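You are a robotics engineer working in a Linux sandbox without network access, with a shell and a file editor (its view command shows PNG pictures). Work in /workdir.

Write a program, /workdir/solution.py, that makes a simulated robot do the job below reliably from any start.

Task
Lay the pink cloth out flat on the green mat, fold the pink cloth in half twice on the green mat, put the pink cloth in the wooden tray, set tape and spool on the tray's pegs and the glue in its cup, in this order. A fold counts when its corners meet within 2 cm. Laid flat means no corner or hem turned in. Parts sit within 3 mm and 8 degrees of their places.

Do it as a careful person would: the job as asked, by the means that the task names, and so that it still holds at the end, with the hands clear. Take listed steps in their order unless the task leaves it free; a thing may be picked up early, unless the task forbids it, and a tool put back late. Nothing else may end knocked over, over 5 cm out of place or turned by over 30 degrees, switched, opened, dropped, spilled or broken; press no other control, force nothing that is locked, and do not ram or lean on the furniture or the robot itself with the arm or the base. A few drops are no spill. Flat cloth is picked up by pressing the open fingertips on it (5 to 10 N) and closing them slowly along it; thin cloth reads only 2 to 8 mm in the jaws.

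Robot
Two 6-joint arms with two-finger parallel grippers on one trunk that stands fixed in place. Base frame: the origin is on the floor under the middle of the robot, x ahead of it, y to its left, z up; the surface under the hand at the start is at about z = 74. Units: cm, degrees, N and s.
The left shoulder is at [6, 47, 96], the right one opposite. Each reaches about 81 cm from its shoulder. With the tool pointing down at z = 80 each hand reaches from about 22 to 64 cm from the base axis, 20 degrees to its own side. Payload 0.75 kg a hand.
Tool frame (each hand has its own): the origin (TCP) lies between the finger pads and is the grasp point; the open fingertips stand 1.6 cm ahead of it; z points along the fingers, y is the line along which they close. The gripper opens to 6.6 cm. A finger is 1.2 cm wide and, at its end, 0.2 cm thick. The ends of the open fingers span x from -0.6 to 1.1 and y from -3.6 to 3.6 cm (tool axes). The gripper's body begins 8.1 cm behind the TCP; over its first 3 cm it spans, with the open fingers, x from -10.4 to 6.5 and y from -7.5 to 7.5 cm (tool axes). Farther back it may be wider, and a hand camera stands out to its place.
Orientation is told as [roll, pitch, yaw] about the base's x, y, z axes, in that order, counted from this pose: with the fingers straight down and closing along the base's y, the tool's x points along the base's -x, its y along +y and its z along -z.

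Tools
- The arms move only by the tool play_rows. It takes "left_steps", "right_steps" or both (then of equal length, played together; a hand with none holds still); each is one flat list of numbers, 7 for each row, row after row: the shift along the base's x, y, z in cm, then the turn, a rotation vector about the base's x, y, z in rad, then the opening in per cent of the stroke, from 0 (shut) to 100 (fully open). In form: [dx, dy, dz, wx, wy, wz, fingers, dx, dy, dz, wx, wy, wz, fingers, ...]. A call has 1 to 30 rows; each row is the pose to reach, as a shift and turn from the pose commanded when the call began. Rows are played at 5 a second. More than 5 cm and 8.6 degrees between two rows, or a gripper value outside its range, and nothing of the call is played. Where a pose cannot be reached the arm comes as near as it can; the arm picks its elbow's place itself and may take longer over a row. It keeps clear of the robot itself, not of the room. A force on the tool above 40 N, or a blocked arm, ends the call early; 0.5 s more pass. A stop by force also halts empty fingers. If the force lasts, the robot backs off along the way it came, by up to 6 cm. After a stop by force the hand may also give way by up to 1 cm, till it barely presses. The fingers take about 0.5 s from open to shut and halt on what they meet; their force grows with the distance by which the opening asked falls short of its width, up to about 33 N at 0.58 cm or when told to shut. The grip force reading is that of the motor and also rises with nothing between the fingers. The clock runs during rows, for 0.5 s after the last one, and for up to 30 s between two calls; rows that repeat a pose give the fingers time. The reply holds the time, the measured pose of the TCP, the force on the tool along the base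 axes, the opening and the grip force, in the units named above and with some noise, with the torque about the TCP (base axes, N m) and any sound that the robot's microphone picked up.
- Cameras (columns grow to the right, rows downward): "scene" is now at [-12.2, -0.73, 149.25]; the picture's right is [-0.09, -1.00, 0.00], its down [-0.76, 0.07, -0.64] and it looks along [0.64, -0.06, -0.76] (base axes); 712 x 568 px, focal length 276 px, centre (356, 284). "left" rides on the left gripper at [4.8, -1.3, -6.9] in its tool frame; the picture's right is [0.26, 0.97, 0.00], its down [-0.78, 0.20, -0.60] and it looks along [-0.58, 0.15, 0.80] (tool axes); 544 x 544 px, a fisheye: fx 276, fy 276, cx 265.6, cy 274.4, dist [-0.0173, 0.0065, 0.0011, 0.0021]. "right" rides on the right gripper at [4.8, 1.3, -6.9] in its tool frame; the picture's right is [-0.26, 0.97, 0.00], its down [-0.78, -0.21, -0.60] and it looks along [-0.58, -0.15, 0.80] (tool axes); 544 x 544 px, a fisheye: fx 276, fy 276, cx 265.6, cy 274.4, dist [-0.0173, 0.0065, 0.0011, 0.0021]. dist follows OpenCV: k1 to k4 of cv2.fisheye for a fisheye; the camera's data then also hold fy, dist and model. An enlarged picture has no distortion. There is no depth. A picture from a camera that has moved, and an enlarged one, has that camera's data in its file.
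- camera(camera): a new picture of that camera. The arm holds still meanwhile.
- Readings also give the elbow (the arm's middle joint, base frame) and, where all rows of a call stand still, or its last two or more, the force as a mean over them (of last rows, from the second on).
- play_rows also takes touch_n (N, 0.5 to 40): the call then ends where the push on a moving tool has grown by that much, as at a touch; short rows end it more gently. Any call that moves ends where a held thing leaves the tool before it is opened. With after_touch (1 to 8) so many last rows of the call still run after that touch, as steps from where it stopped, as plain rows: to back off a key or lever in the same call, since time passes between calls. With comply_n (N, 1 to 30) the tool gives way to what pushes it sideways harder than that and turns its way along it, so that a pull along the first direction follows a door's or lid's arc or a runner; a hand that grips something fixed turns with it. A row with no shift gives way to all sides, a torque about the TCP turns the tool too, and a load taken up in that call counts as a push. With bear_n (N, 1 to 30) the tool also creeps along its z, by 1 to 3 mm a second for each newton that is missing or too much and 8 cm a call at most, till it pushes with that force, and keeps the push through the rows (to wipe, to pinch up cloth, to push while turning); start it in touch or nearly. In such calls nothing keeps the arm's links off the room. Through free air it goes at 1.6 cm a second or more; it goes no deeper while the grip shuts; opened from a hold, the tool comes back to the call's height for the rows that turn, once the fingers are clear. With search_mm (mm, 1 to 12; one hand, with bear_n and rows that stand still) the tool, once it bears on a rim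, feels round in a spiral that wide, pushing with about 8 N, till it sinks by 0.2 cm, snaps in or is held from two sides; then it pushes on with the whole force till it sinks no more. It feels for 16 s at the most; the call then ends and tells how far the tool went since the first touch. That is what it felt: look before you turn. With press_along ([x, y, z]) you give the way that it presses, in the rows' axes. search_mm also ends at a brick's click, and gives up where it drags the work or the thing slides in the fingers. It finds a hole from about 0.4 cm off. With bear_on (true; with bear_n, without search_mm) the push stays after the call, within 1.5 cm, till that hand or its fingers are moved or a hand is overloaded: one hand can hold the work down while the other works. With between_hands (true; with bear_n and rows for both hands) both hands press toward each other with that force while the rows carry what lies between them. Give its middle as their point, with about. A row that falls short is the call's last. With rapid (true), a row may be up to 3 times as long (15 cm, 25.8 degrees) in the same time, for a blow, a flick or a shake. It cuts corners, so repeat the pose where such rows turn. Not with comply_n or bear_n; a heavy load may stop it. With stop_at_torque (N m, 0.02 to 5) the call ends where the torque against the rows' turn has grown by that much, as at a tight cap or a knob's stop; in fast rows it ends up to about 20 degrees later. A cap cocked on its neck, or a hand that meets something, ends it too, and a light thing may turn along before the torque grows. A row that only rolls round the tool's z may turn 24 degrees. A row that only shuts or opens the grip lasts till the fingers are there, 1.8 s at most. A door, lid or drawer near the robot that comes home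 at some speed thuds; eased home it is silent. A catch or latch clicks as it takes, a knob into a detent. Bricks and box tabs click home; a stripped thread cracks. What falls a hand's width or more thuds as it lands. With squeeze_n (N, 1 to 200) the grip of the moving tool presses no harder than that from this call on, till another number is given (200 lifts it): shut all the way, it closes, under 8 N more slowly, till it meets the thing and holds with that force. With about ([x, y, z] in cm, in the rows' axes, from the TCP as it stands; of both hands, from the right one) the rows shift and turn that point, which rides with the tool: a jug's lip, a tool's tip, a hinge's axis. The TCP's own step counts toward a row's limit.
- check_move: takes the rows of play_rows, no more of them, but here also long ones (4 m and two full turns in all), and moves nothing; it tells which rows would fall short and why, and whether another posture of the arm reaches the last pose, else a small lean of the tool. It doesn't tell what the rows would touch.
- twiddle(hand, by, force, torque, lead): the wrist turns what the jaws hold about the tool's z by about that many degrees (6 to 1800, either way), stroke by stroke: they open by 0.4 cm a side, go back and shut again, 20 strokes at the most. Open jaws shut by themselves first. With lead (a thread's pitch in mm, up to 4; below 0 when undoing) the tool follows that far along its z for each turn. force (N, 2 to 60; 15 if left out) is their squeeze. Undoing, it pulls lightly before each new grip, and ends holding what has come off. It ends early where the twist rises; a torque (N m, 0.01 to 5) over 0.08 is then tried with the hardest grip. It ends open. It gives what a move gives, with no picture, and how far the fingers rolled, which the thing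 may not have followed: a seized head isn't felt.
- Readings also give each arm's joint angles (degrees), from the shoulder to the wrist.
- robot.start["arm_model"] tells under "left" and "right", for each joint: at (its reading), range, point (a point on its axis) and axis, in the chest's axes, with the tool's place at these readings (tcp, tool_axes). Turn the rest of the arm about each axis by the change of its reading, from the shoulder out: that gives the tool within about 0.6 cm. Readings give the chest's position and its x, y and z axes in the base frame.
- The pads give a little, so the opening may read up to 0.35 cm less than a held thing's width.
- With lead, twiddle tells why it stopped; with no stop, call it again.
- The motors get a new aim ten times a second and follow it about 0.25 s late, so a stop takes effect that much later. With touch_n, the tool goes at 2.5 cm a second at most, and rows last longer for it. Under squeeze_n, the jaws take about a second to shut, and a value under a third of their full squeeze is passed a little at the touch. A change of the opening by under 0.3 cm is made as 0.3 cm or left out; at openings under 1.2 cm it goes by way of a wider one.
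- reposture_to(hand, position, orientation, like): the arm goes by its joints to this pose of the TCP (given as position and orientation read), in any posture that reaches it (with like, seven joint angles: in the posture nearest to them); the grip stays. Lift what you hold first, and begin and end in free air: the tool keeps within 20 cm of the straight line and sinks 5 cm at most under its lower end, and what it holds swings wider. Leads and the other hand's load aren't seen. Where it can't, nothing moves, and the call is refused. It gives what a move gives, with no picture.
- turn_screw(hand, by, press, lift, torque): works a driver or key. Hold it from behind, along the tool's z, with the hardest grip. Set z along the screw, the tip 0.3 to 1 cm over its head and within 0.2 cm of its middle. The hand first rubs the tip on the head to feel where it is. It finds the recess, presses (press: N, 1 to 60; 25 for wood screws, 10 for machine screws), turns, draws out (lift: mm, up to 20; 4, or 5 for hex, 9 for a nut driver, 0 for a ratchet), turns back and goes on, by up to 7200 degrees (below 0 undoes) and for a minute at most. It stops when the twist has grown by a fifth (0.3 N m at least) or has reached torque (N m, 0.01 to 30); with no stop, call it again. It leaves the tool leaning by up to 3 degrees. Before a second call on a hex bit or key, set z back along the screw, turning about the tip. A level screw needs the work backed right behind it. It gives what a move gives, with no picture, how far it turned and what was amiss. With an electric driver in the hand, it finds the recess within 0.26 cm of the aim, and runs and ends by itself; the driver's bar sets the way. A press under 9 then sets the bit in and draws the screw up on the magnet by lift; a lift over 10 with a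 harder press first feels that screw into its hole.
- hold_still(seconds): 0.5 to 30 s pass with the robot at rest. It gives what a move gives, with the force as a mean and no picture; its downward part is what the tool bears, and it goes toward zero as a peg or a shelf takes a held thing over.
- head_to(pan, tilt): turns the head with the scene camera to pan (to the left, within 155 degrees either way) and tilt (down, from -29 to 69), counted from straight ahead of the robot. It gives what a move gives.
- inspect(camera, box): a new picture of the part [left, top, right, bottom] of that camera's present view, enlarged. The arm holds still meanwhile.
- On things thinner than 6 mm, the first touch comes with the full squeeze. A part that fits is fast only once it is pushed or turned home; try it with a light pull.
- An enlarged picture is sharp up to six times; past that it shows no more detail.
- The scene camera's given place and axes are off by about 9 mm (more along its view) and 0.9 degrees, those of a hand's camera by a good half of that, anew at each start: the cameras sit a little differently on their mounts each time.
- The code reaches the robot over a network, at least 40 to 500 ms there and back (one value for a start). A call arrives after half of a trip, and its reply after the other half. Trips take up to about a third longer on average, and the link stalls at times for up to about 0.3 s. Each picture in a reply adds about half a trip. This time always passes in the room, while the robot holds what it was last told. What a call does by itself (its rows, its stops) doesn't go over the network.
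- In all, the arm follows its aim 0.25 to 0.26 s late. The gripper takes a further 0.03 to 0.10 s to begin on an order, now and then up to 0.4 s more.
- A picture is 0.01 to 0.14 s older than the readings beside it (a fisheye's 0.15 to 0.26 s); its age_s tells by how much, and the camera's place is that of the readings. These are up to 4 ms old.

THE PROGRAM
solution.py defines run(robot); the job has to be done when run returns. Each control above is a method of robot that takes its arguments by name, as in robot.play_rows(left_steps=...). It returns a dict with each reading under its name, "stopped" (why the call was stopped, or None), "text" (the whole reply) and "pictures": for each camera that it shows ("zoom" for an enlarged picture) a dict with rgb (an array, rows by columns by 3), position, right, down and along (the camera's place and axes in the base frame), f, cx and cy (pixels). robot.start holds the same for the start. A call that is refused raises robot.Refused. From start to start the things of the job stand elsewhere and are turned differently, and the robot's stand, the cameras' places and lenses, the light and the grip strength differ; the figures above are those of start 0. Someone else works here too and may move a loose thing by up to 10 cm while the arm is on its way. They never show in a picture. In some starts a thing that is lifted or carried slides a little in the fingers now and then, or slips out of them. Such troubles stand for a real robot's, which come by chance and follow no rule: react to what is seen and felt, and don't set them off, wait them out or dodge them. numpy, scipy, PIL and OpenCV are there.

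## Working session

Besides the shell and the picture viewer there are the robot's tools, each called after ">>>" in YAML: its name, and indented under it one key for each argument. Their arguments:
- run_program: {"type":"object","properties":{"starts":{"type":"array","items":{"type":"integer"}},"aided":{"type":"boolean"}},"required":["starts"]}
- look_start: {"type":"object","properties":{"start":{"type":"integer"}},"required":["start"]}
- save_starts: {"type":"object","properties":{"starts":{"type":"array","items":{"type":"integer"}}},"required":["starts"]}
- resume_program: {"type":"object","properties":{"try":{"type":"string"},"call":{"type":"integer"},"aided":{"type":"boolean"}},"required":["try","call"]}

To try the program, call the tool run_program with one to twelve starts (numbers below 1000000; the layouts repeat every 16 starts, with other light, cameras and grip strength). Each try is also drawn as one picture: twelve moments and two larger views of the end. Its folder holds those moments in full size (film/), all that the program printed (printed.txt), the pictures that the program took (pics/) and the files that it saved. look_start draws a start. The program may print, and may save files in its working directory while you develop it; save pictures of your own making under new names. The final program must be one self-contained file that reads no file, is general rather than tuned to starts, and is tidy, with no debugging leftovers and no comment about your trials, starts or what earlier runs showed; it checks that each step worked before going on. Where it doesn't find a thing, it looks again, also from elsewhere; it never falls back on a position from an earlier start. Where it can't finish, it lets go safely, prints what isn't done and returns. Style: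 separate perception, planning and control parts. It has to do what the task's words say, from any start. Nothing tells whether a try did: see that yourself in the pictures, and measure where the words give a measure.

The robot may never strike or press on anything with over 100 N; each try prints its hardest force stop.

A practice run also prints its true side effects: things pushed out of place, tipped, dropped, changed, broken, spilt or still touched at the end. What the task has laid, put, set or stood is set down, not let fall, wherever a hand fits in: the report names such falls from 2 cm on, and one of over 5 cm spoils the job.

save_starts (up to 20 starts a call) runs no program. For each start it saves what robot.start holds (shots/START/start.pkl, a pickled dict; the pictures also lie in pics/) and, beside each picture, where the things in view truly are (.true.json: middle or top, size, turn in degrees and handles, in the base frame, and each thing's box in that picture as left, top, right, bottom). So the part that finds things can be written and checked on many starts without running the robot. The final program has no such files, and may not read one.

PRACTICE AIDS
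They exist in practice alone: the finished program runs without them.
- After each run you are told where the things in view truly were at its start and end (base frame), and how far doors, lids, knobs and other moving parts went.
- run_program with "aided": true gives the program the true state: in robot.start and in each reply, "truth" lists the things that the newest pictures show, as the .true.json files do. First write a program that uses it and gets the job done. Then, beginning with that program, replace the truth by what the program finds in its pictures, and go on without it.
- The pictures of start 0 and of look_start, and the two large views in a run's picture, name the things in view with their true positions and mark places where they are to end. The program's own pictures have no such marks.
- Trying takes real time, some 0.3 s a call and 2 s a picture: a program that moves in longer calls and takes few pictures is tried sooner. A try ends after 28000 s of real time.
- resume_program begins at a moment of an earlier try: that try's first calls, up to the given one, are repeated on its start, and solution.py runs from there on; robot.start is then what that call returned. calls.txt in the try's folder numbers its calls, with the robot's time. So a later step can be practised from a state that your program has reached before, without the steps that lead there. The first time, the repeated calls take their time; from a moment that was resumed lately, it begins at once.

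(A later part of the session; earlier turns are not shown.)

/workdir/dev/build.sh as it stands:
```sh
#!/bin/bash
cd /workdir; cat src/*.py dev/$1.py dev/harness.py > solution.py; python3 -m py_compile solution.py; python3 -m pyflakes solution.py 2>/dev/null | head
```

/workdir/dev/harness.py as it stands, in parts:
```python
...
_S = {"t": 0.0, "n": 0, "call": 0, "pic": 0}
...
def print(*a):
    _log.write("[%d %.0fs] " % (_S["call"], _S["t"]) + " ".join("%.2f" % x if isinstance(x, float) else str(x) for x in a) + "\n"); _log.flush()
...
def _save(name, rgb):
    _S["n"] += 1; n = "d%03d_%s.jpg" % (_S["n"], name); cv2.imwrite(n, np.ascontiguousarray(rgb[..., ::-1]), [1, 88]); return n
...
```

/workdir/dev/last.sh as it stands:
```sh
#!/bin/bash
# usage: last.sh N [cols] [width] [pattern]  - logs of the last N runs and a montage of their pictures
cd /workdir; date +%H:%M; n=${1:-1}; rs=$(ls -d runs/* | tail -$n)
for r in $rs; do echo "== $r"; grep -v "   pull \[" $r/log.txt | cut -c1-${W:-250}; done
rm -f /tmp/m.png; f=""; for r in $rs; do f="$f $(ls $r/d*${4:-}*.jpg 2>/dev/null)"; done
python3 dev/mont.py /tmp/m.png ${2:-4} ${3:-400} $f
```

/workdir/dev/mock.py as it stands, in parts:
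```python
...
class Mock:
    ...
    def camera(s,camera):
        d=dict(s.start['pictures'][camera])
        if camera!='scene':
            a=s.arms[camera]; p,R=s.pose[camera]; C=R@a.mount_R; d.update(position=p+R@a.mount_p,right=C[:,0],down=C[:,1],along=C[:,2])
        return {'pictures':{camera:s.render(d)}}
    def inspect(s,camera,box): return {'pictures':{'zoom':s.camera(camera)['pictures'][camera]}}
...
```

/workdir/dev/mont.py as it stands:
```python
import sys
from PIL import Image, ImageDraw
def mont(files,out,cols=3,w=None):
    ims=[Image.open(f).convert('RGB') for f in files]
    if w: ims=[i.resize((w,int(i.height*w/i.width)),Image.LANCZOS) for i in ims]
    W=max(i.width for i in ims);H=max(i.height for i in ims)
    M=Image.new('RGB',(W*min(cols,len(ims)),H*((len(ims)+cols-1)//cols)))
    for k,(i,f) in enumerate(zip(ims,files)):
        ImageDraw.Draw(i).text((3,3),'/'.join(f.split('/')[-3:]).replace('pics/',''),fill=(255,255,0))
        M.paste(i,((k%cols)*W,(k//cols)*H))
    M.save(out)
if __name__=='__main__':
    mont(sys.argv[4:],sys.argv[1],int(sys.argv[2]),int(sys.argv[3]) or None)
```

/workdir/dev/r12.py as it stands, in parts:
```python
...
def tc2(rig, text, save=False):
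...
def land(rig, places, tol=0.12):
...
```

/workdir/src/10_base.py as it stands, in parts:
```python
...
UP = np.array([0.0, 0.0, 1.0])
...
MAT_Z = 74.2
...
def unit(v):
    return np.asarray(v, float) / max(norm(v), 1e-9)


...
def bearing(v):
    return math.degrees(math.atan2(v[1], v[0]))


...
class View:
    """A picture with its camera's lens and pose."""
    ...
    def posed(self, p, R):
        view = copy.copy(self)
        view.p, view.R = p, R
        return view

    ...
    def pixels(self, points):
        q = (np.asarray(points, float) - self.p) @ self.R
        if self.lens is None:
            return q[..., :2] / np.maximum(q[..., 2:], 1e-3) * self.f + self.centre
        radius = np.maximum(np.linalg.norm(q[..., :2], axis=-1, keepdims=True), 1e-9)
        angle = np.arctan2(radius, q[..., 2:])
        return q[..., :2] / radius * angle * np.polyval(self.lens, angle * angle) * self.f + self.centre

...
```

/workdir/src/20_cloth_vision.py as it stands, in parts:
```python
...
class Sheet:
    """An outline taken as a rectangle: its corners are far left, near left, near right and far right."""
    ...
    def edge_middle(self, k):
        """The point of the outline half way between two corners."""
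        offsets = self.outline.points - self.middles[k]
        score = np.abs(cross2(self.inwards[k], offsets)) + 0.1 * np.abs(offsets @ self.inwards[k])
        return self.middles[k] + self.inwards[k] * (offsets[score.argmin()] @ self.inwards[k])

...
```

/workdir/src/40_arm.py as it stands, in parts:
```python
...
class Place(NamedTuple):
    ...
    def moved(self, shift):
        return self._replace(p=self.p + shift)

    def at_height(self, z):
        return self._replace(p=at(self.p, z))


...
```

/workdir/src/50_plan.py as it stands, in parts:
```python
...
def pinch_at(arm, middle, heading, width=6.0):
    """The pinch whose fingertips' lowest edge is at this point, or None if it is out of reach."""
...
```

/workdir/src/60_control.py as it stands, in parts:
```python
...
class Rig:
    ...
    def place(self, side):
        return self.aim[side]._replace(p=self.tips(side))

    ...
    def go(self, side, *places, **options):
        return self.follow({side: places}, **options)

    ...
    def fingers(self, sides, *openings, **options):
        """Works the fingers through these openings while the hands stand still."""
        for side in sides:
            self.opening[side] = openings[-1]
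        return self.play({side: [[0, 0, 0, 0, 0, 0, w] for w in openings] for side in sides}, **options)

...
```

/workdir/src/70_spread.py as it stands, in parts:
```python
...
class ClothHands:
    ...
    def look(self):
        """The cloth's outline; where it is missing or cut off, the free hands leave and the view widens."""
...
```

>>> resume_program:
  try: "081_start7"
  call: 104
  aided: true

```text
start 7: the program ran to its end; ended at 260 s after 24 calls; force stops 0; side effects: kit cloth is still touched; picture: runs/103_start7/film.png
truly, at the start (base frame, cm): pink cloth middle [47.5, 32.1, 76.5], its own corners [[36.7, 33.5, 74.3], [43.6, 27.7, 74.1], [43.6, 23.8, 74.6], [50.9, 37.3, 74.1]], 20% lying open; green mat top [49.0, -10.0, 74.2], turned -90.0 degrees; wooden tray top [56.0, -47.0, 74.5], turned -90.0 degrees; narrow green tape roll middle [29.9, -39.7, 74.8], turned -175.0 degrees; copper wire spool middle [30.6, -46.9, 76.0], turned 172.0 degrees; small white glue bottle middle [30.0, -54.9, 78.7], turned -167.0 degrees; wooden tray middle [51.5, -47.0, 75.7], turned -90.0 degrees
truly, at the end (base frame, cm): pink cloth middle [45.1, -3.7, 80.6], its own corners [[49.5, 4.1, 74.3], [47.1, 4.0, 74.4], [45.8, 5.7, 77.0], [49.1, 0.5, 75.5]], 11% lying open; green mat top [49.0, -10.0, 74.2], turned -90.0 degrees; wooden tray top [56.0, -47.0, 74.5], turned -90.0 degrees; narrow green tape roll middle [29.9, -39.7, 74.8], turned -175.0 degrees; copper wire spool middle [30.6, -46.9, 76.0], turned 172.0 degrees; small white glue bottle middle [30.0, -54.9, 78.7], turned -167.0 degrees; wooden tray middle [51.5, -47.0, 75.7], turned -90.0 degrees
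EXC olution.py", line 1106, in follow
    raise Trouble(stopped)
<run_path>.Trouble: stopped in row 27 (left hand): the arm was blocked (hand on the other arm); the commanded pose is now the measured one
```

>>> resume_program:
  try: "081_start7"
  call: 104
  aided: true

```text
start 7: the program ran to its end; ended at 258 s after 24 calls; force stops 0; side effects: kit cloth is still touched; picture: runs/104_start7/film.png
truly, at the start (base frame, cm): pink cloth middle [47.5, 32.1, 76.5], its own corners [[36.7, 33.5, 74.3], [43.6, 27.7, 74.1], [43.6, 23.8, 74.6], [50.9, 37.3, 74.1]], 20% lying open; green mat top [49.0, -10.0, 74.2], turned -90.0 degrees; wooden tray top [56.0, -47.0, 74.5], turned -90.0 degrees; narrow green tape roll middle [29.9, -39.7, 74.8], turned -175.0 degrees; copper wire spool middle [30.6, -46.9, 76.0], turned 172.0 degrees; small white glue bottle middle [30.0, -54.9, 78.7], turned -167.0 degrees; wooden tray middle [51.5, -47.0, 75.7], turned -90.0 degrees
truly, at the end (base frame, cm): pink cloth middle [47.4, -5.7, 80.1], its own corners [[48.7, -2.2, 74.3], [47.9, 2.9, 74.3], [51.7, -7.4, 78.3], [55.0, -4.8, 75.3]], 14% lying open; green mat top [49.0, -10.0, 74.2], turned -90.0 degrees; narrow green tape roll middle [29.9, -39.7, 74.8], turned -175.0 degrees; copper wire spool middle [30.6, -46.9, 76.0], turned 172.0 degrees; small white glue bottle middle [30.0, -54.9, 78.7], turned -167.0 degrees; wooden tray middle [51.5, -47.0, 75.7], turned -90.0 degrees
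EXC olution.py", line 1106, in follow
    raise Trouble(stopped)
<run_path>.Trouble: stopped in row 26 (left hand): the arm was blocked (hand on the other arm); the commanded pose is now the measured one
```

>>> resume_program:
  try: "081_start7"
  call: 104
  aided: true

```text
start 7: the program ran to its end; ended at 262 s after 24 calls; force stops 0; side effects: kit cloth is still touched; picture: runs/105_start7/film.png
truly, at the start (base frame, cm): pink cloth middle [47.5, 32.1, 76.5], its own corners [[36.7, 33.5, 74.3], [43.6, 27.7, 74.1], [43.6, 23.8, 74.6], [50.9, 37.3, 74.1]], 20% lying open; green mat top [49.0, -10.0, 74.2], turned -90.0 degrees; wooden tray top [56.0, -47.0, 74.5], turned -90.0 degrees; narrow green tape roll middle [29.9, -39.7, 74.8], turned -175.0 degrees; copper wire spool middle [30.6, -46.9, 76.0], turned 172.0 degrees; small white glue bottle middle [30.0, -54.9, 78.7], turned -167.0 degrees; wooden tray middle [51.5, -47.0, 75.7], turned -90.0 degrees
truly, at the end (base frame, cm): pink cloth middle [44.6, -6.0, 79.0], its own corners [[45.3, 1.3, 74.3], [43.4, 2.8, 75.0], [47.9, 4.4, 75.2], [53.9, -9.3, 75.4]], 16% lying open; green mat top [49.0, -10.0, 74.2], turned -90.0 degrees; wooden tray top [56.0, -47.0, 74.5], turned -90.0 degrees; narrow green tape roll middle [29.9, -39.7, 74.8], turned -175.0 degrees; copper wire spool middle [30.6, -46.9, 76.0], turned 172.0 degrees; small white glue bottle middle [30.0, -54.9, 78.7], turned -167.0 degrees; wooden tray middle [51.5, -47.0, 75.7], turned -90.0 degrees
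EXC olution.py", line 1106, in follow
    raise Trouble(stopped)
<run_path>.Trouble: stopped in row 26 (left hand): the arm was blocked (hand on the other arm); the commanded pose is now the measured one
```

```bash
cd /workdir; W=200 dev/last.sh 3 5 380
```

```text
01:46
== runs/103_start7
[1 217s] g3(w, 12.0)
[2 217s]   look d001_scene.jpg cover 0.49 [[29.6, 4.6, 74.3], [29.9, 5.0, 74.3], [64.5, 2.9, 74.7], [63.5, 1.8, 75.4]] 0.49
[3 217s]   TC start L [ 1.   1.1 -0.7] R [0.3 0.4 0. ] A-B [34.25 -2.45  0.75] gap 34.9 at [64.15  4.79  0.4 ] [array([32.2, 43.1, 28.3]), array([ 32.5, -43.4,  28.4])] [0.0, 0.0]
[3 217s] sides [35.04 16.62 34.75 17.32]
[3 217s] left Place(p=array([46.46,  4.22, 74.28]), heading=87.89893989639157, tilt=-8.0, roll=0.0)
[3 217s] right Place(p=array([45.97, -9.27, 74.2 ]), heading=-92.10106010360843, tilt=0.0, roll=0.0)
[5 224s]    land {'left': array([ 0.12, -0.02, -0.29]), 'right': array([ 0.48, -0.14, -0.06])}
[6 226s]    land {'right': array([-0.15, -0.27, -0.  ])}
[7 230s]    pull ('left', 'right') span 12.8 [[-3.5, 5.2, 14.4], [-4.7, -5.3, 15.1]] [6.4, 6.37]
[7 230s]    pressed [array([ 0.61, -0.68,  0.21]), array([0.24, 0.06, 0.19])]
[8 234s]    pull ('left', 'right') span 12.1 [[-6.7, 6.4, 12.9], [-2.7, -2.2, 14.2]] [1.61, 1.46]
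[9 234s]   TC mid L [ 0.7  1.3 -0.5] R [0.6 0.1 0. ] A-B [30.45 -3.    0.85] gap 31.2 at [63.05  4.49  0.6 ] [array([47. ,  3. ,  0.2]), array([46.5, -9. ,  0.1])] [1.61, 1.46]
[10 237s]    pull ('left', 'right') span 12.5 [[4.4, -3.1, 4.3], [4.6, 3.7, 6.0]] [1.61, 1.46]
[12 242s]   TC shut L [ 0.8  1.3 -0.5] R [0.8 0.1 0. ] A-B [29.7  -2.9   0.85] gap 30.6 at [62.55  4.79  0.6 ] [array([46.7,  3.4,  0.2]), array([46.1, -9.4,  0.1])] [0.31, 0.26]
[14 245s]   TC 8 L [ 0.7  1.2 -0.6] R [0.7 0.2 0. ] A-B [24.3 -2.6  0.8] gap 25.1 at [58.95  4.69  0.5 ] [array([45.9,  4.1,  6.1]), array([45.8, -9.5,  7.5])] [0.31, 0.26]
[16 248s]   TC hang L [ 0.   1.2 -0.2] R [ 0.1 -0.2  1.6] A-B [ 1.35 -0.8  -0.5 ] gap 2.2 at [52.85  5.79  2.4 ] [array([51.1,  3.7, 17.8]), array([51.1, -9.7, 18. ])] [0.31, 0.26]
[19 250s]   TC a 0.00 L [0.1 1.3 0. ] R [ 0.1 -0.2  1.5] A-B [ 1.9  -0.75 -0.35] gap 2.5 at [52.95  6.69  0.4 ] [array([50.4,  4.1, 15.6]), array([49.9, -9.4, 14.9])] [0.31, 0.26]
[21 251s]   TC a 0.35 L [ 0.1  1.4 -0.8] R [-2.5  0.5  0. ] A-B [ 2.4  -0.65  0.4 ] gap 4.0 at [50.25  6.39  0.  ] [array([45. ,  4.1, 13.7]), array([45.5, -9.6, 14.1])] [0.31, 0.26]
[23 253s]   TC a 0.70 L [ 0.4  1.3 -1. ] R [-2.4  0.8  0. ] A-B [ 2.3  -1.05  0.5 ] gap 4.0 at [48.95  6.09  0.  ] [array([40.7,  3.8, 12.1]), array([40.7, -9.9, 12.2])] [0.31, 0.26]
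[24 259s]    STOP stopped in row 27 (left hand): the arm was blocked (hand on the other arm); the commanded pose is now the measured one
[24 259s] Traceback (most recent call last):
  File "solution.py", line 2234, in run
    try: _run(_Robot(robot))
         ~~~~^^^^^^^^^^^^^^^
  File "solution.py", line 1869, in run
    rig = _restore(robot, "049"); w = Spreader(rig); print(q[0]); eval(q[0])
                                                                  ~~~~^^^^^^
  File "<string>", line 1, in <module>
  File "solution.py", line 2141, in g3
    pair.follow(pair.places(end + (H + drag + extra - (H + 0.5) * math.sin(a)) * back, 1.0 + (H - 0.5) * math.cos(a), None, lean * a / 1.37), speed=2.0, settle=1); tc2(rig, "a %.2f" % a)
    ~~~~~~~~~~~^^^^^^^^^^^^^^^^^^^^^^^^^^^^^^^^^^^^^^^^^^^^^^^^^^^^^^^^^^^^^^^^^^^^^^^^^^^^^^^^^^^^^^^^^^^^^^^^^^^^^^^^^^^^^^^^^^^^^^^^^^^^^^^^^^^^^^^^^^^^^^^^^^^
  File "solution.py", line 1348, in follow
    self.rig.follow({side: [step[side] for step in steps] for side in SIDES}, **options)
    ~~~~~~~~~~~~~~~^^^^^^^^^^^^^^^^^^^^^^^^^^^^^^^^^^^^^^^^^^^^^^^^^^^^^^^^^^^^^^^^^^^^^
  File "solution.py", line 1106, in follow
    raise Trouble(stopped)
<run_path>.Trouble: stopped in row 27 (left hand): the arm was blocked (hand on the other arm); the commanded pose is now the measured one

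[24 259s] real time 156
== runs/104_start7
[1 217s] g3(w, 8.0, extra=3.0)
[2 217s]   look d001_scene.jpg cover 0.49 [[29.6, 4.6, 74.3], [29.9, 5.0, 74.3], [64.5, 2.9, 74.7], [63.5, 1.8, 75.4]] 0.49
[3 217s]   TC start L [ 1.   1.1 -0.7] R [0.3 0.4 0. ] A-B [34.25 -2.45  0.75] gap 34.9 at [64.15  4.79  0.4 ] [array([32.2, 43.1, 28.3]), array([ 32.5, -43.4,  28.4])] [0.0, 0.0]
[3 217s] sides [35.04 16.62 34.75 17.32]
[3 217s] left Place(p=array([46.46,  4.22, 74.28]), heading=87.89893989639157, tilt=-8.0, roll=0.0)
[3 217s] right Place(p=array([45.97, -9.27, 74.2 ]), heading=-92.10106010360843, tilt=0.0, roll=0.0)
[5 224s]    land {'left': array([ 0.12, -0.02, -0.29]), 'right': array([ 0.48, -0.14, -0.06])}
[6 226s]    land {'right': array([-0.15, -0.24, -0.03])}
[7 230s]    pull ('left', 'right') span 13.0 [[-1.2, 2.9, 12.2], [-7.0, -4.9, 11.2]] [6.4, 6.34]
[7 230s]    pressed [array([ 0.55, -0.59,  0.21]), array([ 0.12, -0.04,  0.16])]
[8 233s]    pull ('left', 'right') span 12.5 [[-1.8, 2.5, 10.7], [-1.1, -1.8, 10.2]] [1.43, 1.48]
[9 233s]   TC mid L [ 1.   1.2 -0.4] R [0.6 0.1 0. ] A-B [30.3  -2.85  0.8 ] gap 31.2 at [62.85  4.49  0.6 ] [array([46.8,  3.3,  0.1]), array([46.4, -9.3,  0.1])] [1.43, 1.48]
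[10 236s]    pull ('left', 'right') span 12.7 [[5.1, -5.3, 4.3], [0.2, 0.0, 3.9]] [1.43, 1.43]
[12 241s]   TC shut L [ 1.   1.2 -0.7] R [0.8 0.1 0. ] A-B [30.2  -3.25  0.65] gap 31.2 at [62.95  4.19  0.3 ] [array([46.7,  3.5,  0.2]), array([46.2, -9.4,  0.1])] [0.91, 0.7]
[14 243s]   TC 8 L [ 1.   1.3 -0.5] R [0.8 0.2 0. ] A-B [24.8  -2.95  0.65] gap 25.8 at [59.75  4.29  0.4 ] [array([46.4,  4.4,  6.2]), array([45.9, -9.6,  7.6])] [0.94, 0.26]
[16 246s]   TC hang L [-0.5  5.   2. ] R [2.4 2.6 4.5] A-B [ 2.85 -0.1  -0.25] gap 6.1 at [55.95  6.59  3.  ] [array([54. ,  3.5, 18.2]), array([53.9, -9.7, 17.5])] [0.94, 0.26]
[19 248s]   TC a 0.00 L [-1.7  6.6 -1. ] R [2.4 3.4 0.8] A-B [ 4.15 -0.6   0.1 ] gap 6.9 at [56.05  6.29  0.  ] [array([53.2,  4.4, 14.8]), array([53. , -9.2, 15.3])] [0.94, 0.26]
[21 250s]   TC a 0.35 L [-4.5  6.5 -1. ] R [-0.3  3.8  0. ] A-B [ 4.8  -0.55  0.5 ] gap 9.2 at [53.15  6.09  0.  ] [array([47.7,  4.1, 13.5]), array([48.5, -9.8, 14. ])] [0.94, 0.26]
[23 252s]   TC a 0.70 L [-4.1  6.5 -1. ] R [-1.2  4.2  0. ] A-B [ 5.05 -0.65  0.5 ] gap 9.8 at [52.05  6.19  0.  ] [array([44. ,  3.8, 12.4]), array([ 43.8, -10.1,  12.1])] [0.94, 0.26]
[24 258s]    STOP stopped in row 26 (left hand): the arm was blocked (hand on the other arm); the commanded pose is now the measured one
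[24 258s] Traceback (most recent call last):
  File "solution.py", line 2234, in run
    try: _run(_Robot(robot))
         ~~~~^^^^^^^^^^^^^^^
  File "solution.py", line 1869, in run
    rig = _restore(robot, "049"); w = Spreader(rig); print(q[0]); eval(q[0])
                                                                  ~~~~^^^^^^
  File "<string>", line 1, in <module>
  File "solution.py", line 2141, in g3
    pair.follow(pair.places(end + (H + drag + extra - (H + 0.5) * math.sin(a)) * back, 1.0 + (H - 0.5) * math.cos(a), None, lean * a / 1.37), speed=2.0, settle=1); tc2(rig, "a %.2f" % a)
    ~~~~~~~~~~~^^^^^^^^^^^^^^^^^^^^^^^^^^^^^^^^^^^^^^^^^^^^^^^^^^^^^^^^^^^^^^^^^^^^^^^^^^^^^^^^^^^^^^^^^^^^^^^^^^^^^^^^^^^^^^^^^^^^^^^^^^^^^^^^^^^^^^^^^^^^^^^^^^^
  File "solution.py", line 1348, in follow
    self.rig.follow({side: [step[side] for step in steps] for side in SIDES}, **options)
    ~~~~~~~~~~~~~~~^^^^^^^^^^^^^^^^^^^^^^^^^^^^^^^^^^^^^^^^^^^^^^^^^^^^^^^^^^^^^^^^^^^^^
  File "solution.py", line 1106, in follow
    raise Trouble(stopped)
<run_path>.Trouble: stopped in row 26 (left hand): the arm was blocked (hand on the other arm); the commanded pose is now the measured one

[24 258s] real time 175
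== runs/105_start7
[1 217s] g3(w, 12.0, mid=2.2, bias=0.4)
[2 217s]   look d001_scene.jpg cover 0.49 [[29.6, 4.6, 74.3], [29.9, 5.0, 74.3], [64.5, 2.9, 74.7], [63.5, 1.8, 75.4]] 0.49
[3 217s]   TC start L [ 1.   1.1 -0.7] R [0.3 0.4 0. ] A-B [34.25 -2.45  0.75] gap 34.9 at [64.15  4.79  0.4 ] [array([32.2, 43.1, 28.3]), array([ 32.5, -43.4,  28.4])] [0.0, 0.0]
[3 217s] sides [35.04 16.62 34.75 17.32]
[3 217s] left Place(p=array([46.86,  4.21, 74.28]), heading=87.89893989639157, tilt=-8.0, roll=0.0)
[3 217s] right Place(p=array([46.37, -9.29, 74.2 ]), heading=-92.10106010360843, tilt=0.0, roll=0.0)
[5 224s]    land {'left': array([-0.01,  0.24, -0.29]), 'right': array([ 0.45, -0.23, -0.09])}
[6 226s]    land {'right': array([-0.08, -0.18, -0.08])}
[7 230s]    pull ('left', 'right') span 12.8 [[-7.2, 8.2, 13.9], [-4.3, -4.8, 14.0]] [6.4, 6.37]
[7 230s]    pressed [array([ 0.49, -0.55,  0.22]), array([0.33, 0.14, 0.19])]
[8 237s]    pull ('left', 'right') span 12.1 [[7.1, -6.4, 13.0], [-5.8, -4.4, 13.2]] [2.21, 2.03]
[9 237s]   TC mid L [ 0.2  1.4 -0.7] R [0.7 0.2 0. ] A-B [31.95 -3.5   0.75] gap 32.5 at [64.15  3.79  0.4 ] [array([47.4,  3.2,  0.2]), array([46.9, -8.9,  0.1])] [2.21, 2.03]
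[10 239s]    pull ('left', 'right') span 12.6 [[2.1, -0.9, 5.9], [5.0, 4.4, 4.8]] [2.21, 2.03]
[12 245s]   TC shut L [-0.7  1.8 -1.1] R [0.7 0.1 0. ] A-B [31.6  -3.35  0.55] gap 32.6 at [63.25  3.99  0.  ] [array([47. ,  3.6,  0.2]), array([46.7, -9.2,  0.1])] [0.75, 0.47]
[14 247s]   TC 8 L [-1.5  2.6 -1.1] R [0.8 0.1 0. ] A-B [26.75 -2.75  0.55] gap 28.2 at [60.05  4.39  0.  ] [array([46.7,  4.6,  6. ]), array([46.4, -9.7,  7.3])] [0.21, 0.18]
[16 250s]   TC hang L [-1.  11.8  1.5] R [4.2 0.7 2.6] A-B [ 3.7  -3.05  0.55] gap 11.9 at [53.35  5.79  2.6 ] [array([50.9,  3.8, 17.6]), array([50.9, -9.7, 17.6])] [0.21, 0.18]
[19 252s]   TC a 0.00 L [-1.6 12.1 -0.9] R [3.5 0.5 0.1] A-B [ 3.55 -3.1   0.6 ] gap 12.2 at [52.55  5.89  0.2 ] [array([50.4,  4.3, 15.4]), array([50.1, -9.4, 15.4])] [0.21, 0.18]
[21 254s]   TC a 0.35 L [-4.6 12.6 -1.1] R [1.6 1.4 0. ] A-B [ 3.4  -3.1   0.55] gap 13.5 at [49.55  6.39  0.  ] [array([44.9,  3.9, 13.7]), array([45.6, -9.8, 13.9])] [0.21, 0.18]
[23 256s]   TC a 0.70 L [-5.5 13.7 -1.1] R [1.  1.6 0. ] A-B [ 3.65 -3.45  0.55] gap 14.8 at [48.55  6.39  0.  ] [array([40.6,  3.8, 12.2]), array([40.6, -9.9, 12.1])] [0.21, 0.18]
[24 262s]    STOP stopped in row 26 (left hand): the arm was blocked (hand on the other arm); the commanded pose is now the measured one
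[24 262s] Traceback (most recent call last):
  File "solution.py", line 2234, in run
    try: _run(_Robot(robot))
         ~~~~^^^^^^^^^^^^^^^
  File "solution.py", line 1869, in run
    rig = _restore(robot, "049"); w = Spreader(rig); print(q[0]); eval(q[0])
                                                                  ~~~~^^^^^^
  File "<string>", line 1, in <module>
  File "solution.py", line 2141, in g3
    pair.follow(pair.places(end + (H + drag + extra - (H + 0.5) * math.sin(a)) * back, 1.0 + (H - 0.5) * math.cos(a), None, lean * a / 1.37), speed=2.0, settle=1); tc2(rig, "a %.2f" % a)
    ~~~~~~~~~~~^^^^^^^^^^^^^^^^^^^^^^^^^^^^^^^^^^^^^^^^^^^^^^^^^^^^^^^^^^^^^^^^^^^^^^^^^^^^^^^^^^^^^^^^^^^^^^^^^^^^^^^^^^^^^^^^^^^^^^^^^^^^^^^^^^^^^^^^^^^^^^^^^^^
  File "solution.py", line 1348, in follow
    self.rig.follow({side: [step[side] for step in steps] for side in SIDES}, **options)
    ~~~~~~~~~~~~~~~^^^^^^^^^^^^^^^^^^^^^^^^^^^^^^^^^^^^^^^^^^^^^^^^^^^^^^^^^^^^^^^^^^^^^
  File "solution.py", line 1106, in follow
    raise Trouble(stopped)
<run_path>.Trouble: stopped in row 26 (left hand): the arm was blocked (hand on the other arm); the commanded pose is now the measured one

[24 262s] real time 144
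```

View /tmp/m.png

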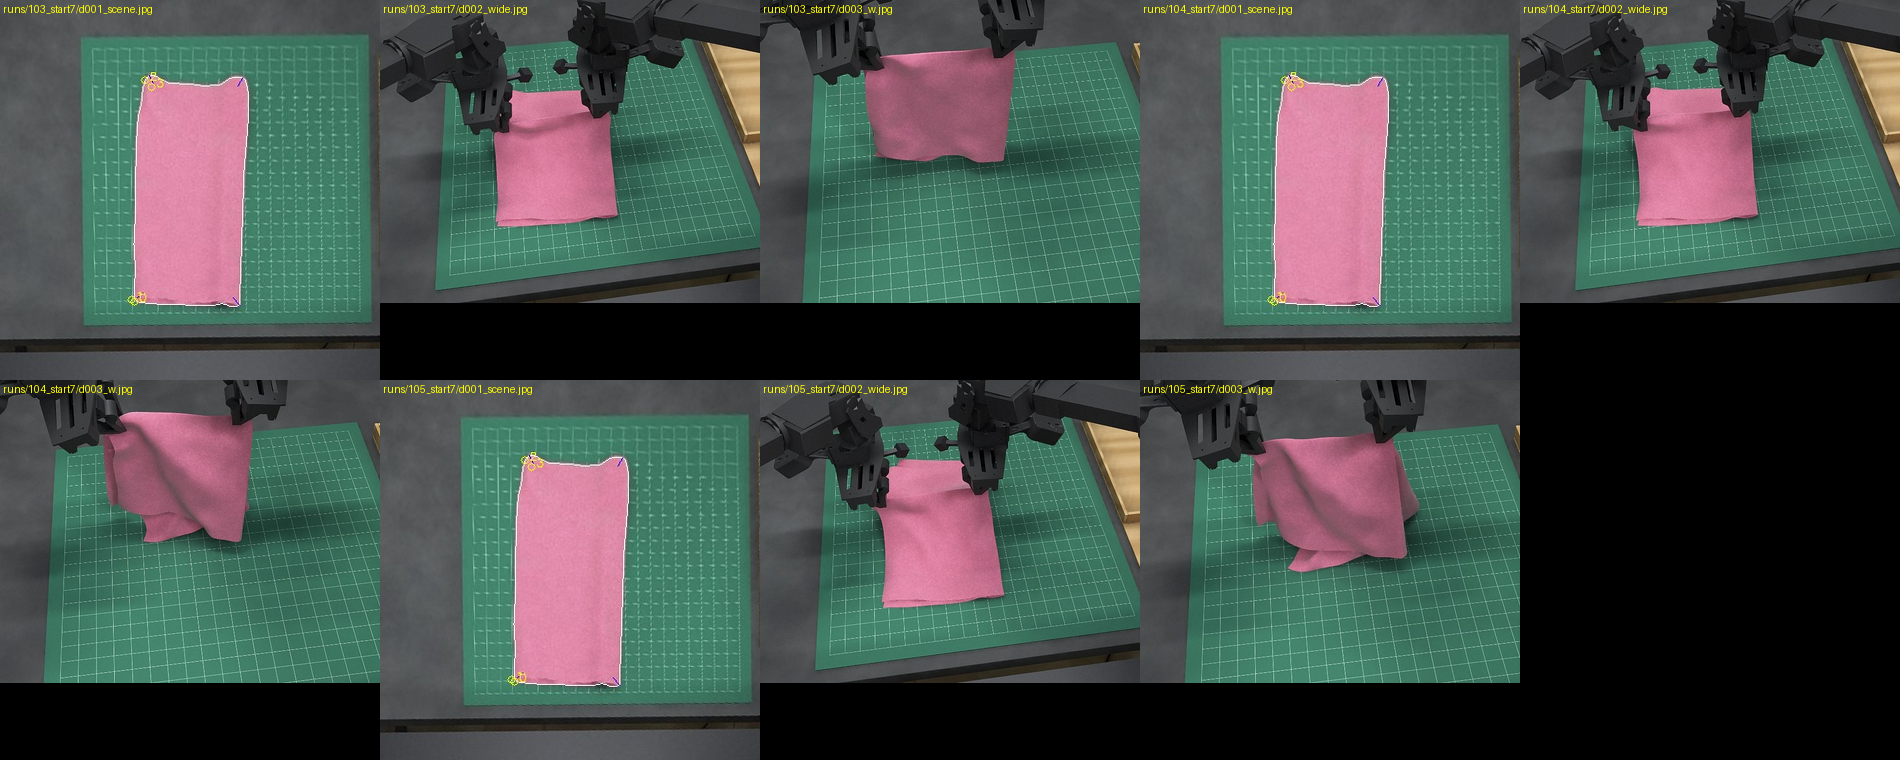

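```bash
cd /workdir; cat >> dev/r12.py <<'EOF'

def tipzoom(rig, side, name="z", half=95):
    a = rig.arms[side]; v = View(rig.robot.start["pictures"][side]) if side in rig.robot.start.get("pictures", {}) else None
    if "tippx" not in _S:
        _S["tippx"] = {}
    if side not in _S["tippx"]:
        v = View(rig.robot.camera(camera=side)["pictures"][side]); _S["tippx"][side] = v.posed(a.mount_p, a.mount_R).pixels(np.array([0.9, 0, 0.9]))
    u = _S["tippx"][side]
    im = rig.robot.inspect(camera=side, box=[int(u[0] - half), int(u[1] - half), int(u[0] + half), int(u[1] + half)])["pictures"]["zoom"]["rgb"]
    _save(name, np.clip(255 * (im / 255.0) ** 0.6, 0, 255).astype(np.uint8))

def study(w, force=12.0, b=1.5, width=6.4, bias=0.0, steps=(4.0, 2.5, 1.5, 0.0), ease=None):
    rig = w.rig; sh = Sheet(w.look(), rig.mat); tc2(rig, "start"); s = "left"
    u = unit(sh.middles[3] - sh.middles[1]); M = sh.middles[1] + 17.5 * u
    p = sh.edge_middle(0); p = p - ((p - M) @ u - bias) * u + b * sh.inwards[0]
    pin = pinch_at(rig.arms[s], p, bearing(u) - 90.0, width); print(pin.place)
    rig.go(s, pin.place.moved([0, 6.0, 12.0]), pin.place.moved(2.5 * UP), opening=width)
    land(rig, {s: pin.place.moved(0.5 * UP)}, 0.2)
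    P = dict(bear_n=force, press_along=[0, 0, -1])
    rig.fingers([s], *[width] * 14, **P); last = width
    for wd in steps:
        if wd == 0 and ease: rig.fingers([s], *[last] * 8, bear_n=ease, press_along=[0, 0, -1]); rig.fingers([s], 0.0)
        elif rig.fingers([s], *np.linspace(last, wd, 3)[1:], **P): rig.fingers([s], wd)
        last = wd; tc2(rig, "w %.1f" % wd); tipzoom(rig, s)
    rig.go(s, rig.place(s).at_height(MAT_Z + 4.5), speed=1.5, settle=1, may_stop=True); tc2(rig, "lift"); tipzoom(rig, s)
    rig.go(s, rig.place(s).at_height(MAT_Z + 9), speed=1.5, settle=1, may_stop=True); tc2(rig, "lift"); tipzoom(rig, s, half=150)
EOF
dev/build.sh r12; printf '%s\n' "study(w, 12.0)" "study(w, 8.0, bias=0.5)" "study(w, 12.0, b=0.9, bias=-0.4)" > dev/queue
```

```text
(no output)
```

>>> resume_program:
  try: "081_start7"
  call: 104
  aided: true

```text
start 7: the program ran to its end; ended at 241 s after 25 calls; force stops 0; side effects: kit cloth is still touched; picture: runs/106_start7/film.png
truly, at the start (base frame, cm): pink cloth middle [47.5, 32.1, 76.5], its own corners [[36.7, 33.5, 74.3], [43.6, 27.7, 74.1], [43.6, 23.8, 74.6], [50.9, 37.3, 74.1]], 20% lying open; green mat top [49.0, -10.0, 74.2], turned -90.0 degrees; wooden tray top [56.0, -47.0, 74.5], turned -90.0 degrees; narrow green tape roll middle [29.9, -39.7, 74.8], turned -175.0 degrees; copper wire spool middle [30.6, -46.9, 76.0], turned 172.0 degrees; small white glue bottle middle [30.0, -54.9, 78.7], turned -167.0 degrees; wooden tray middle [51.5, -47.0, 75.7], turned -90.0 degrees
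truly, at the end (base frame, cm): pink cloth middle [47.1, -2.7, 76.2], its own corners [[32.4, 6.3, 74.3], [39.7, 8.3, 74.3], [57.6, 8.2, 74.3], [62.0, 3.4, 75.4]], 45% lying open; green mat top [49.0, -10.0, 74.2], turned -90.0 degrees; wooden tray top [56.0, -47.0, 74.5], turned -90.0 degrees; narrow green tape roll middle [29.9, -39.7, 74.8], turned -175.0 degrees; copper wire spool middle [30.6, -46.9, 76.0], turned 172.0 degrees; small white glue bottle middle [30.0, -54.9, 78.7], turned -167.0 degrees; wooden tray middle [51.5, -47.0, 75.7], turned -90.0 degrees
```

>>> resume_program:
  try: "081_start7"
  call: 104
  aided: true

```text
start 7: the program ran to its end; ended at 242 s after 25 calls; force stops 0; side effects: kit cloth is still touched; picture: runs/107_start7/film.png
truly, at the start (base frame, cm): pink cloth middle [47.5, 32.1, 76.5], its own corners [[36.7, 33.5, 74.3], [43.6, 27.7, 74.1], [43.6, 23.8, 74.6], [50.9, 37.3, 74.1]], 20% lying open; green mat top [49.0, -10.0, 74.2], turned -90.0 degrees; wooden tray top [56.0, -47.0, 74.5], turned -90.0 degrees; narrow green tape roll middle [29.9, -39.7, 74.8], turned -175.0 degrees; copper wire spool middle [30.6, -46.9, 76.0], turned 172.0 degrees; small white glue bottle middle [30.0, -54.9, 78.7], turned -167.0 degrees; wooden tray middle [51.5, -47.0, 75.7], turned -90.0 degrees
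truly, at the end (base frame, cm): pink cloth middle [47.1, -2.4, 77.3], its own corners [[36.9, 8.0, 74.3], [40.2, 8.0, 74.3], [57.6, 6.7, 74.8], [57.2, 5.3, 75.4]], 35% lying open; green mat top [49.0, -10.0, 74.2], turned -90.0 degrees; wooden tray top [56.0, -47.0, 74.5], turned -90.0 degrees; narrow green tape roll middle [29.9, -39.7, 74.8], turned -175.0 degrees; copper wire spool middle [30.6, -46.9, 76.0], turned 172.0 degrees; small white glue bottle middle [30.0, -54.9, 78.7], turned -167.0 degrees; wooden tray middle [51.5, -47.0, 75.7], turned -90.0 degrees
```

>>> resume_program:
  try: "081_start7"
  call: 104
  aided: true

```text
start 7: the program ran to its end; ended at 244 s after 26 calls; force stops 0; side effects: kit cloth is still touched; picture: runs/108_start7/film.png
truly, at the start (base frame, cm): pink cloth middle [47.5, 32.1, 76.5], its own corners [[36.7, 33.5, 74.3], [43.6, 27.7, 74.1], [43.6, 23.8, 74.6], [50.9, 37.3, 74.1]], 20% lying open; green mat top [49.0, -10.0, 74.2], turned -90.0 degrees; wooden tray top [56.0, -47.0, 74.5], turned -90.0 degrees; narrow green tape roll middle [29.9, -39.7, 74.8], turned -175.0 degrees; copper wire spool middle [30.6, -46.9, 76.0], turned 172.0 degrees; small white glue bottle middle [30.0, -54.9, 78.7], turned -167.0 degrees; wooden tray middle [51.5, -47.0, 75.7], turned -90.0 degrees
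truly, at the end (base frame, cm): pink cloth middle [46.7, -2.5, 76.1], its own corners [[31.7, 6.2, 74.3], [39.1, 8.1, 74.3], [57.4, 8.5, 74.3], [61.4, 4.0, 75.4]], 45% lying open; green mat top [49.0, -10.0, 74.2], turned -90.0 degrees; wooden tray top [56.0, -47.0, 74.5], turned -90.0 degrees; narrow green tape roll middle [29.9, -39.7, 74.8], turned -175.0 degrees; copper wire spool middle [30.6, -46.9, 76.0], turned 172.0 degrees; small white glue bottle middle [30.0, -54.9, 78.7], turned -167.0 degrees; wooden tray middle [51.5, -47.0, 75.7], turned -90.0 degrees
```

```bash
cd /workdir; W=200 dev/last.sh 3 6 320 _z | grep -v pull
```

```text
01:51
== runs/106_start7
[1 217s] study(w, 12.0)
[2 217s]   look d001_scene.jpg cover 0.49 [[29.6, 4.6, 74.3], [29.9, 5.0, 74.3], [64.5, 2.9, 74.7], [63.5, 1.8, 75.4]] 0.49
[3 217s]   TC start L [ 1.   1.1 -0.7] R [0.3 0.4 0. ] A-B [34.25 -2.45  0.75] gap 34.9 at [64.15  4.79  0.4 ] [array([32.2, 43.1, 28.3]), array([ 32.5, -43.4,  28.4])] [0.0, 0.0]
[3 217s] Place(p=array([46.46,  4.22, 74.28]), heading=-92.10106010360843, tilt=8.0, roll=0.0)
[5 224s]    land {'left': array([-0.01,  0.05,  0.18])}
[8 229s]   TC w 4.0 L [ 1.   1.3 -0.5] R [0.6 0.3 0. ] A-B [31.9  -2.6   0.85] gap 32.8 at [63.15  5.39  0.6 ] [array([46.7,  3.4,  0.2]), array([ 32.3, -43.5,  28.4])] [4.0, 0.0]
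[12 231s]   TC w 2.5 L [ 0.9  1.3 -0.5] R [0.6 0.3 0. ] A-B [29.85 -2.5   0.85] gap 30.7 at [62.25  5.99  0.6 ] [array([46.7,  3.3,  0.1]), array([ 32.3, -43.5,  28.4])] [2.47, 0.0]
[15 233s]   TC w 1.5 L [ 0.9  1.3 -0.5] R [0.7 0.1 0. ] A-B [29.2  -2.7   0.85] gap 30.1 at [62.25  5.99  0.6 ] [array([46.7,  3.2,  0.1]), array([ 32.3, -43.5,  28.4])] [1.3, 0.0]
[18 236s]   TC w 0.0 L [ 0.9  1.3 -0.5] R [0.8 0.1 0. ] A-B [29.15 -2.7   0.85] gap 30.1 at [62.25  5.99  0.6 ] [array([46.7,  3.2,  0.1]), array([ 32.3, -43.5,  28.4])] [1.04, 0.0]
[21 238s]   TC lift L [ 0.3  1.2 -0.7] R [0.6 0.4 0. ] A-B [29.75 -2.1   0.65] gap 30.2 at [62.15  6.79  0.3 ] [array([46.3,  4.4,  1.8]), array([ 32.3, -43.5,  28.4])] [1.01, 0.0]
[24 241s]   TC lift L [-4.3  4.7 -1.1] R [7.2 2.  0. ] A-B [23.85 -1.55  0.55] gap 29.8 at [57.35  9.99  0.  ] [array([46.7,  4.1,  9.2]), array([ 32.3, -43.5,  28.4])] [1.01, 0.0]
[25 241s] real time 51
== runs/107_start7
[1 217s] study(w, 8.0, bias=0.5)
[2 217s]   look d001_scene.jpg cover 0.49 [[29.6, 4.6, 74.3], [29.9, 5.0, 74.3], [64.5, 2.9, 74.7], [63.5, 1.8, 75.4]] 0.49
[3 217s]   TC start L [ 1.   1.1 -0.7] R [0.3 0.4 0. ] A-B [34.25 -2.45  0.75] gap 34.9 at [64.15  4.79  0.4 ] [array([32.2, 43.1, 28.3]), array([ 32.5, -43.4,  28.4])] [0.0, 0.0]
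[3 217s] Place(p=array([46.96,  4.2 , 74.3 ]), heading=-92.10106010360843, tilt=10.0, roll=0.0)
[5 224s]    land {'left': array([-0.06, -0.05,  0.16])}
[8 229s]   TC w 4.0 L [ 0.6  1.3 -0.6] R [0.6 0.3 0. ] A-B [31.9 -2.9  0.8] gap 32.6 at [63.35  5.29  0.5 ] [array([47.2,  3.6,  0.2]), array([ 32.3, -43.5,  28.4])] [3.98, 0.0]
[12 232s]   TC w 2.5 L [ 0.6  1.3 -0.7] R [0.4 0.2 0. ] A-B [30.1  -2.65  0.75] gap 30.7 at [62.55  5.99  0.4 ] [array([47.2,  3.5,  0.2]), array([ 32.3, -43.5,  28.4])] [2.5, 0.0]
[15 234s]   TC w 1.5 L [ 0.6  1.3 -0.7] R [0.5 0.2 0. ] A-B [30.25 -2.95  0.75] gap 30.9 at [62.85  5.79  0.4 ] [array([47. ,  3.4,  0.1]), array([ 32.3, -43.5,  28.4])] [1.35, 0.0]
[18 236s]   TC w 0.0 L [ 0.6  1.3 -0.6] R [0.8 0.  0. ] A-B [29.8  -2.85  0.8 ] gap 30.6 at [62.85  5.89  0.5 ] [array([47.1,  3.4,  0.3]), array([ 32.3, -43.5,  28.4])] [0.73, 0.0]
[21 238s]   TC lift L [ 0.6  1.3 -0.6] R [3.1 0.4 0. ] A-B [27.95 -2.45  0.8 ] gap 29.8 at [61.95  6.79  0.5 ] [array([46.7,  4.3,  2.4]), array([ 32.3, -43.5,  28.4])] [0.31, 0.0]
[24 241s]   TC lift L [ 0.3  1.4 -0.6] R [3.3 0.  0. ] A-B [18.9 -2.   0.8] gap 20.7 at [57.25  8.59  0.5 ] [array([46.8,  4.4,  8.7]), array([ 32.3, -43.5,  28.5])] [0.31, 0.0]
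[25 241s] real time 53
== runs/108_start7
[1 217s] study(w, 12.0, b=0.9, bias=-0.4)
[2 217s]   look d001_scene.jpg cover 0.49 [[29.6, 4.6, 74.3], [29.9, 5.0, 74.3], [64.5, 2.9, 74.7], [63.5, 1.8, 75.4]] 0.49
[3 217s]   TC start L [ 1.   1.1 -0.7] R [0.3 0.4 0. ] A-B [34.25 -2.45  0.75] gap 34.9 at [64.15  4.79  0.4 ] [array([32.2, 43.1, 28.3]), array([ 32.5, -43.4,  28.4])] [0.0, 0.0]
[3 217s] Place(p=array([46.09,  5.01, 74.23]), heading=-92.10106010360843, tilt=4.0, roll=0.0)
[5 224s]    land {'left': array([-0.21,  0.17,  0.22])}
[6 226s]    land {'left': array([-0.16, -0.08, -0.07])}
[9 232s]   TC w 4.0 L [ 0.7  1.3 -0.6] R [0.6 0.3 0. ] A-B [32.55 -2.9   0.8 ] gap 33.3 at [63.65  5.09  0.5 ] [array([46.2,  4.1,  0.1]), array([ 32.3, -43.5,  28.4])] [4.0, 0.0]
[13 234s]   TC w 2.5 L [ 0.6  1.3 -0.6] R [0.5 0.2 0. ] A-B [30.85 -2.55  0.8 ] gap 31.5 at [62.75  5.79  0.5 ] [array([46.1,  4. ,  0.1]), array([ 32.3, -43.5,  28.4])] [2.5, 0.0]
[16 237s]   TC w 1.5 L [ 0.6  1.3 -0.6] R [0.5 0.1 0. ] A-B [29.75 -2.7   0.8 ] gap 30.4 at [62.35  5.99  0.5 ] [array([46.2,  4. ,  0.1]), array([ 32.3, -43.5,  28.4])] [1.33, 0.0]
[19 239s]   TC w 0.0 L [ 0.5  1.3 -0.6] R [0.6 0.1 0. ] A-B [29.65 -2.7   0.8 ] gap 30.3 at [62.25  5.99  0.5 ] [array([46.3,  4. ,  0.1]), array([ 32.3, -43.5,  28.4])] [1.01, 0.0]
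[22 241s]   TC lift L [ 0.3  1.3 -0.8] R [0.6 0.4 0. ] A-B [29.65 -1.65  0.7 ] gap 30.1 at [61.45  7.29  0.3 ] [array([45.6,  5.2,  1.8]), array([ 32.3, -43.5,  28.5])] [0.99, 0.0]
[25 244s]   TC lift L [-3.9  4.5 -1.1] R [7.3 1.9 0. ] A-B [24.1  -0.9   0.55] gap 29.8 at [57.15 10.39  0.  ] [array([46. ,  4.8,  9.1]), array([ 32.3, -43.5,  28.5])] [0.99, 0.0]
[26 244s] real time 61
```

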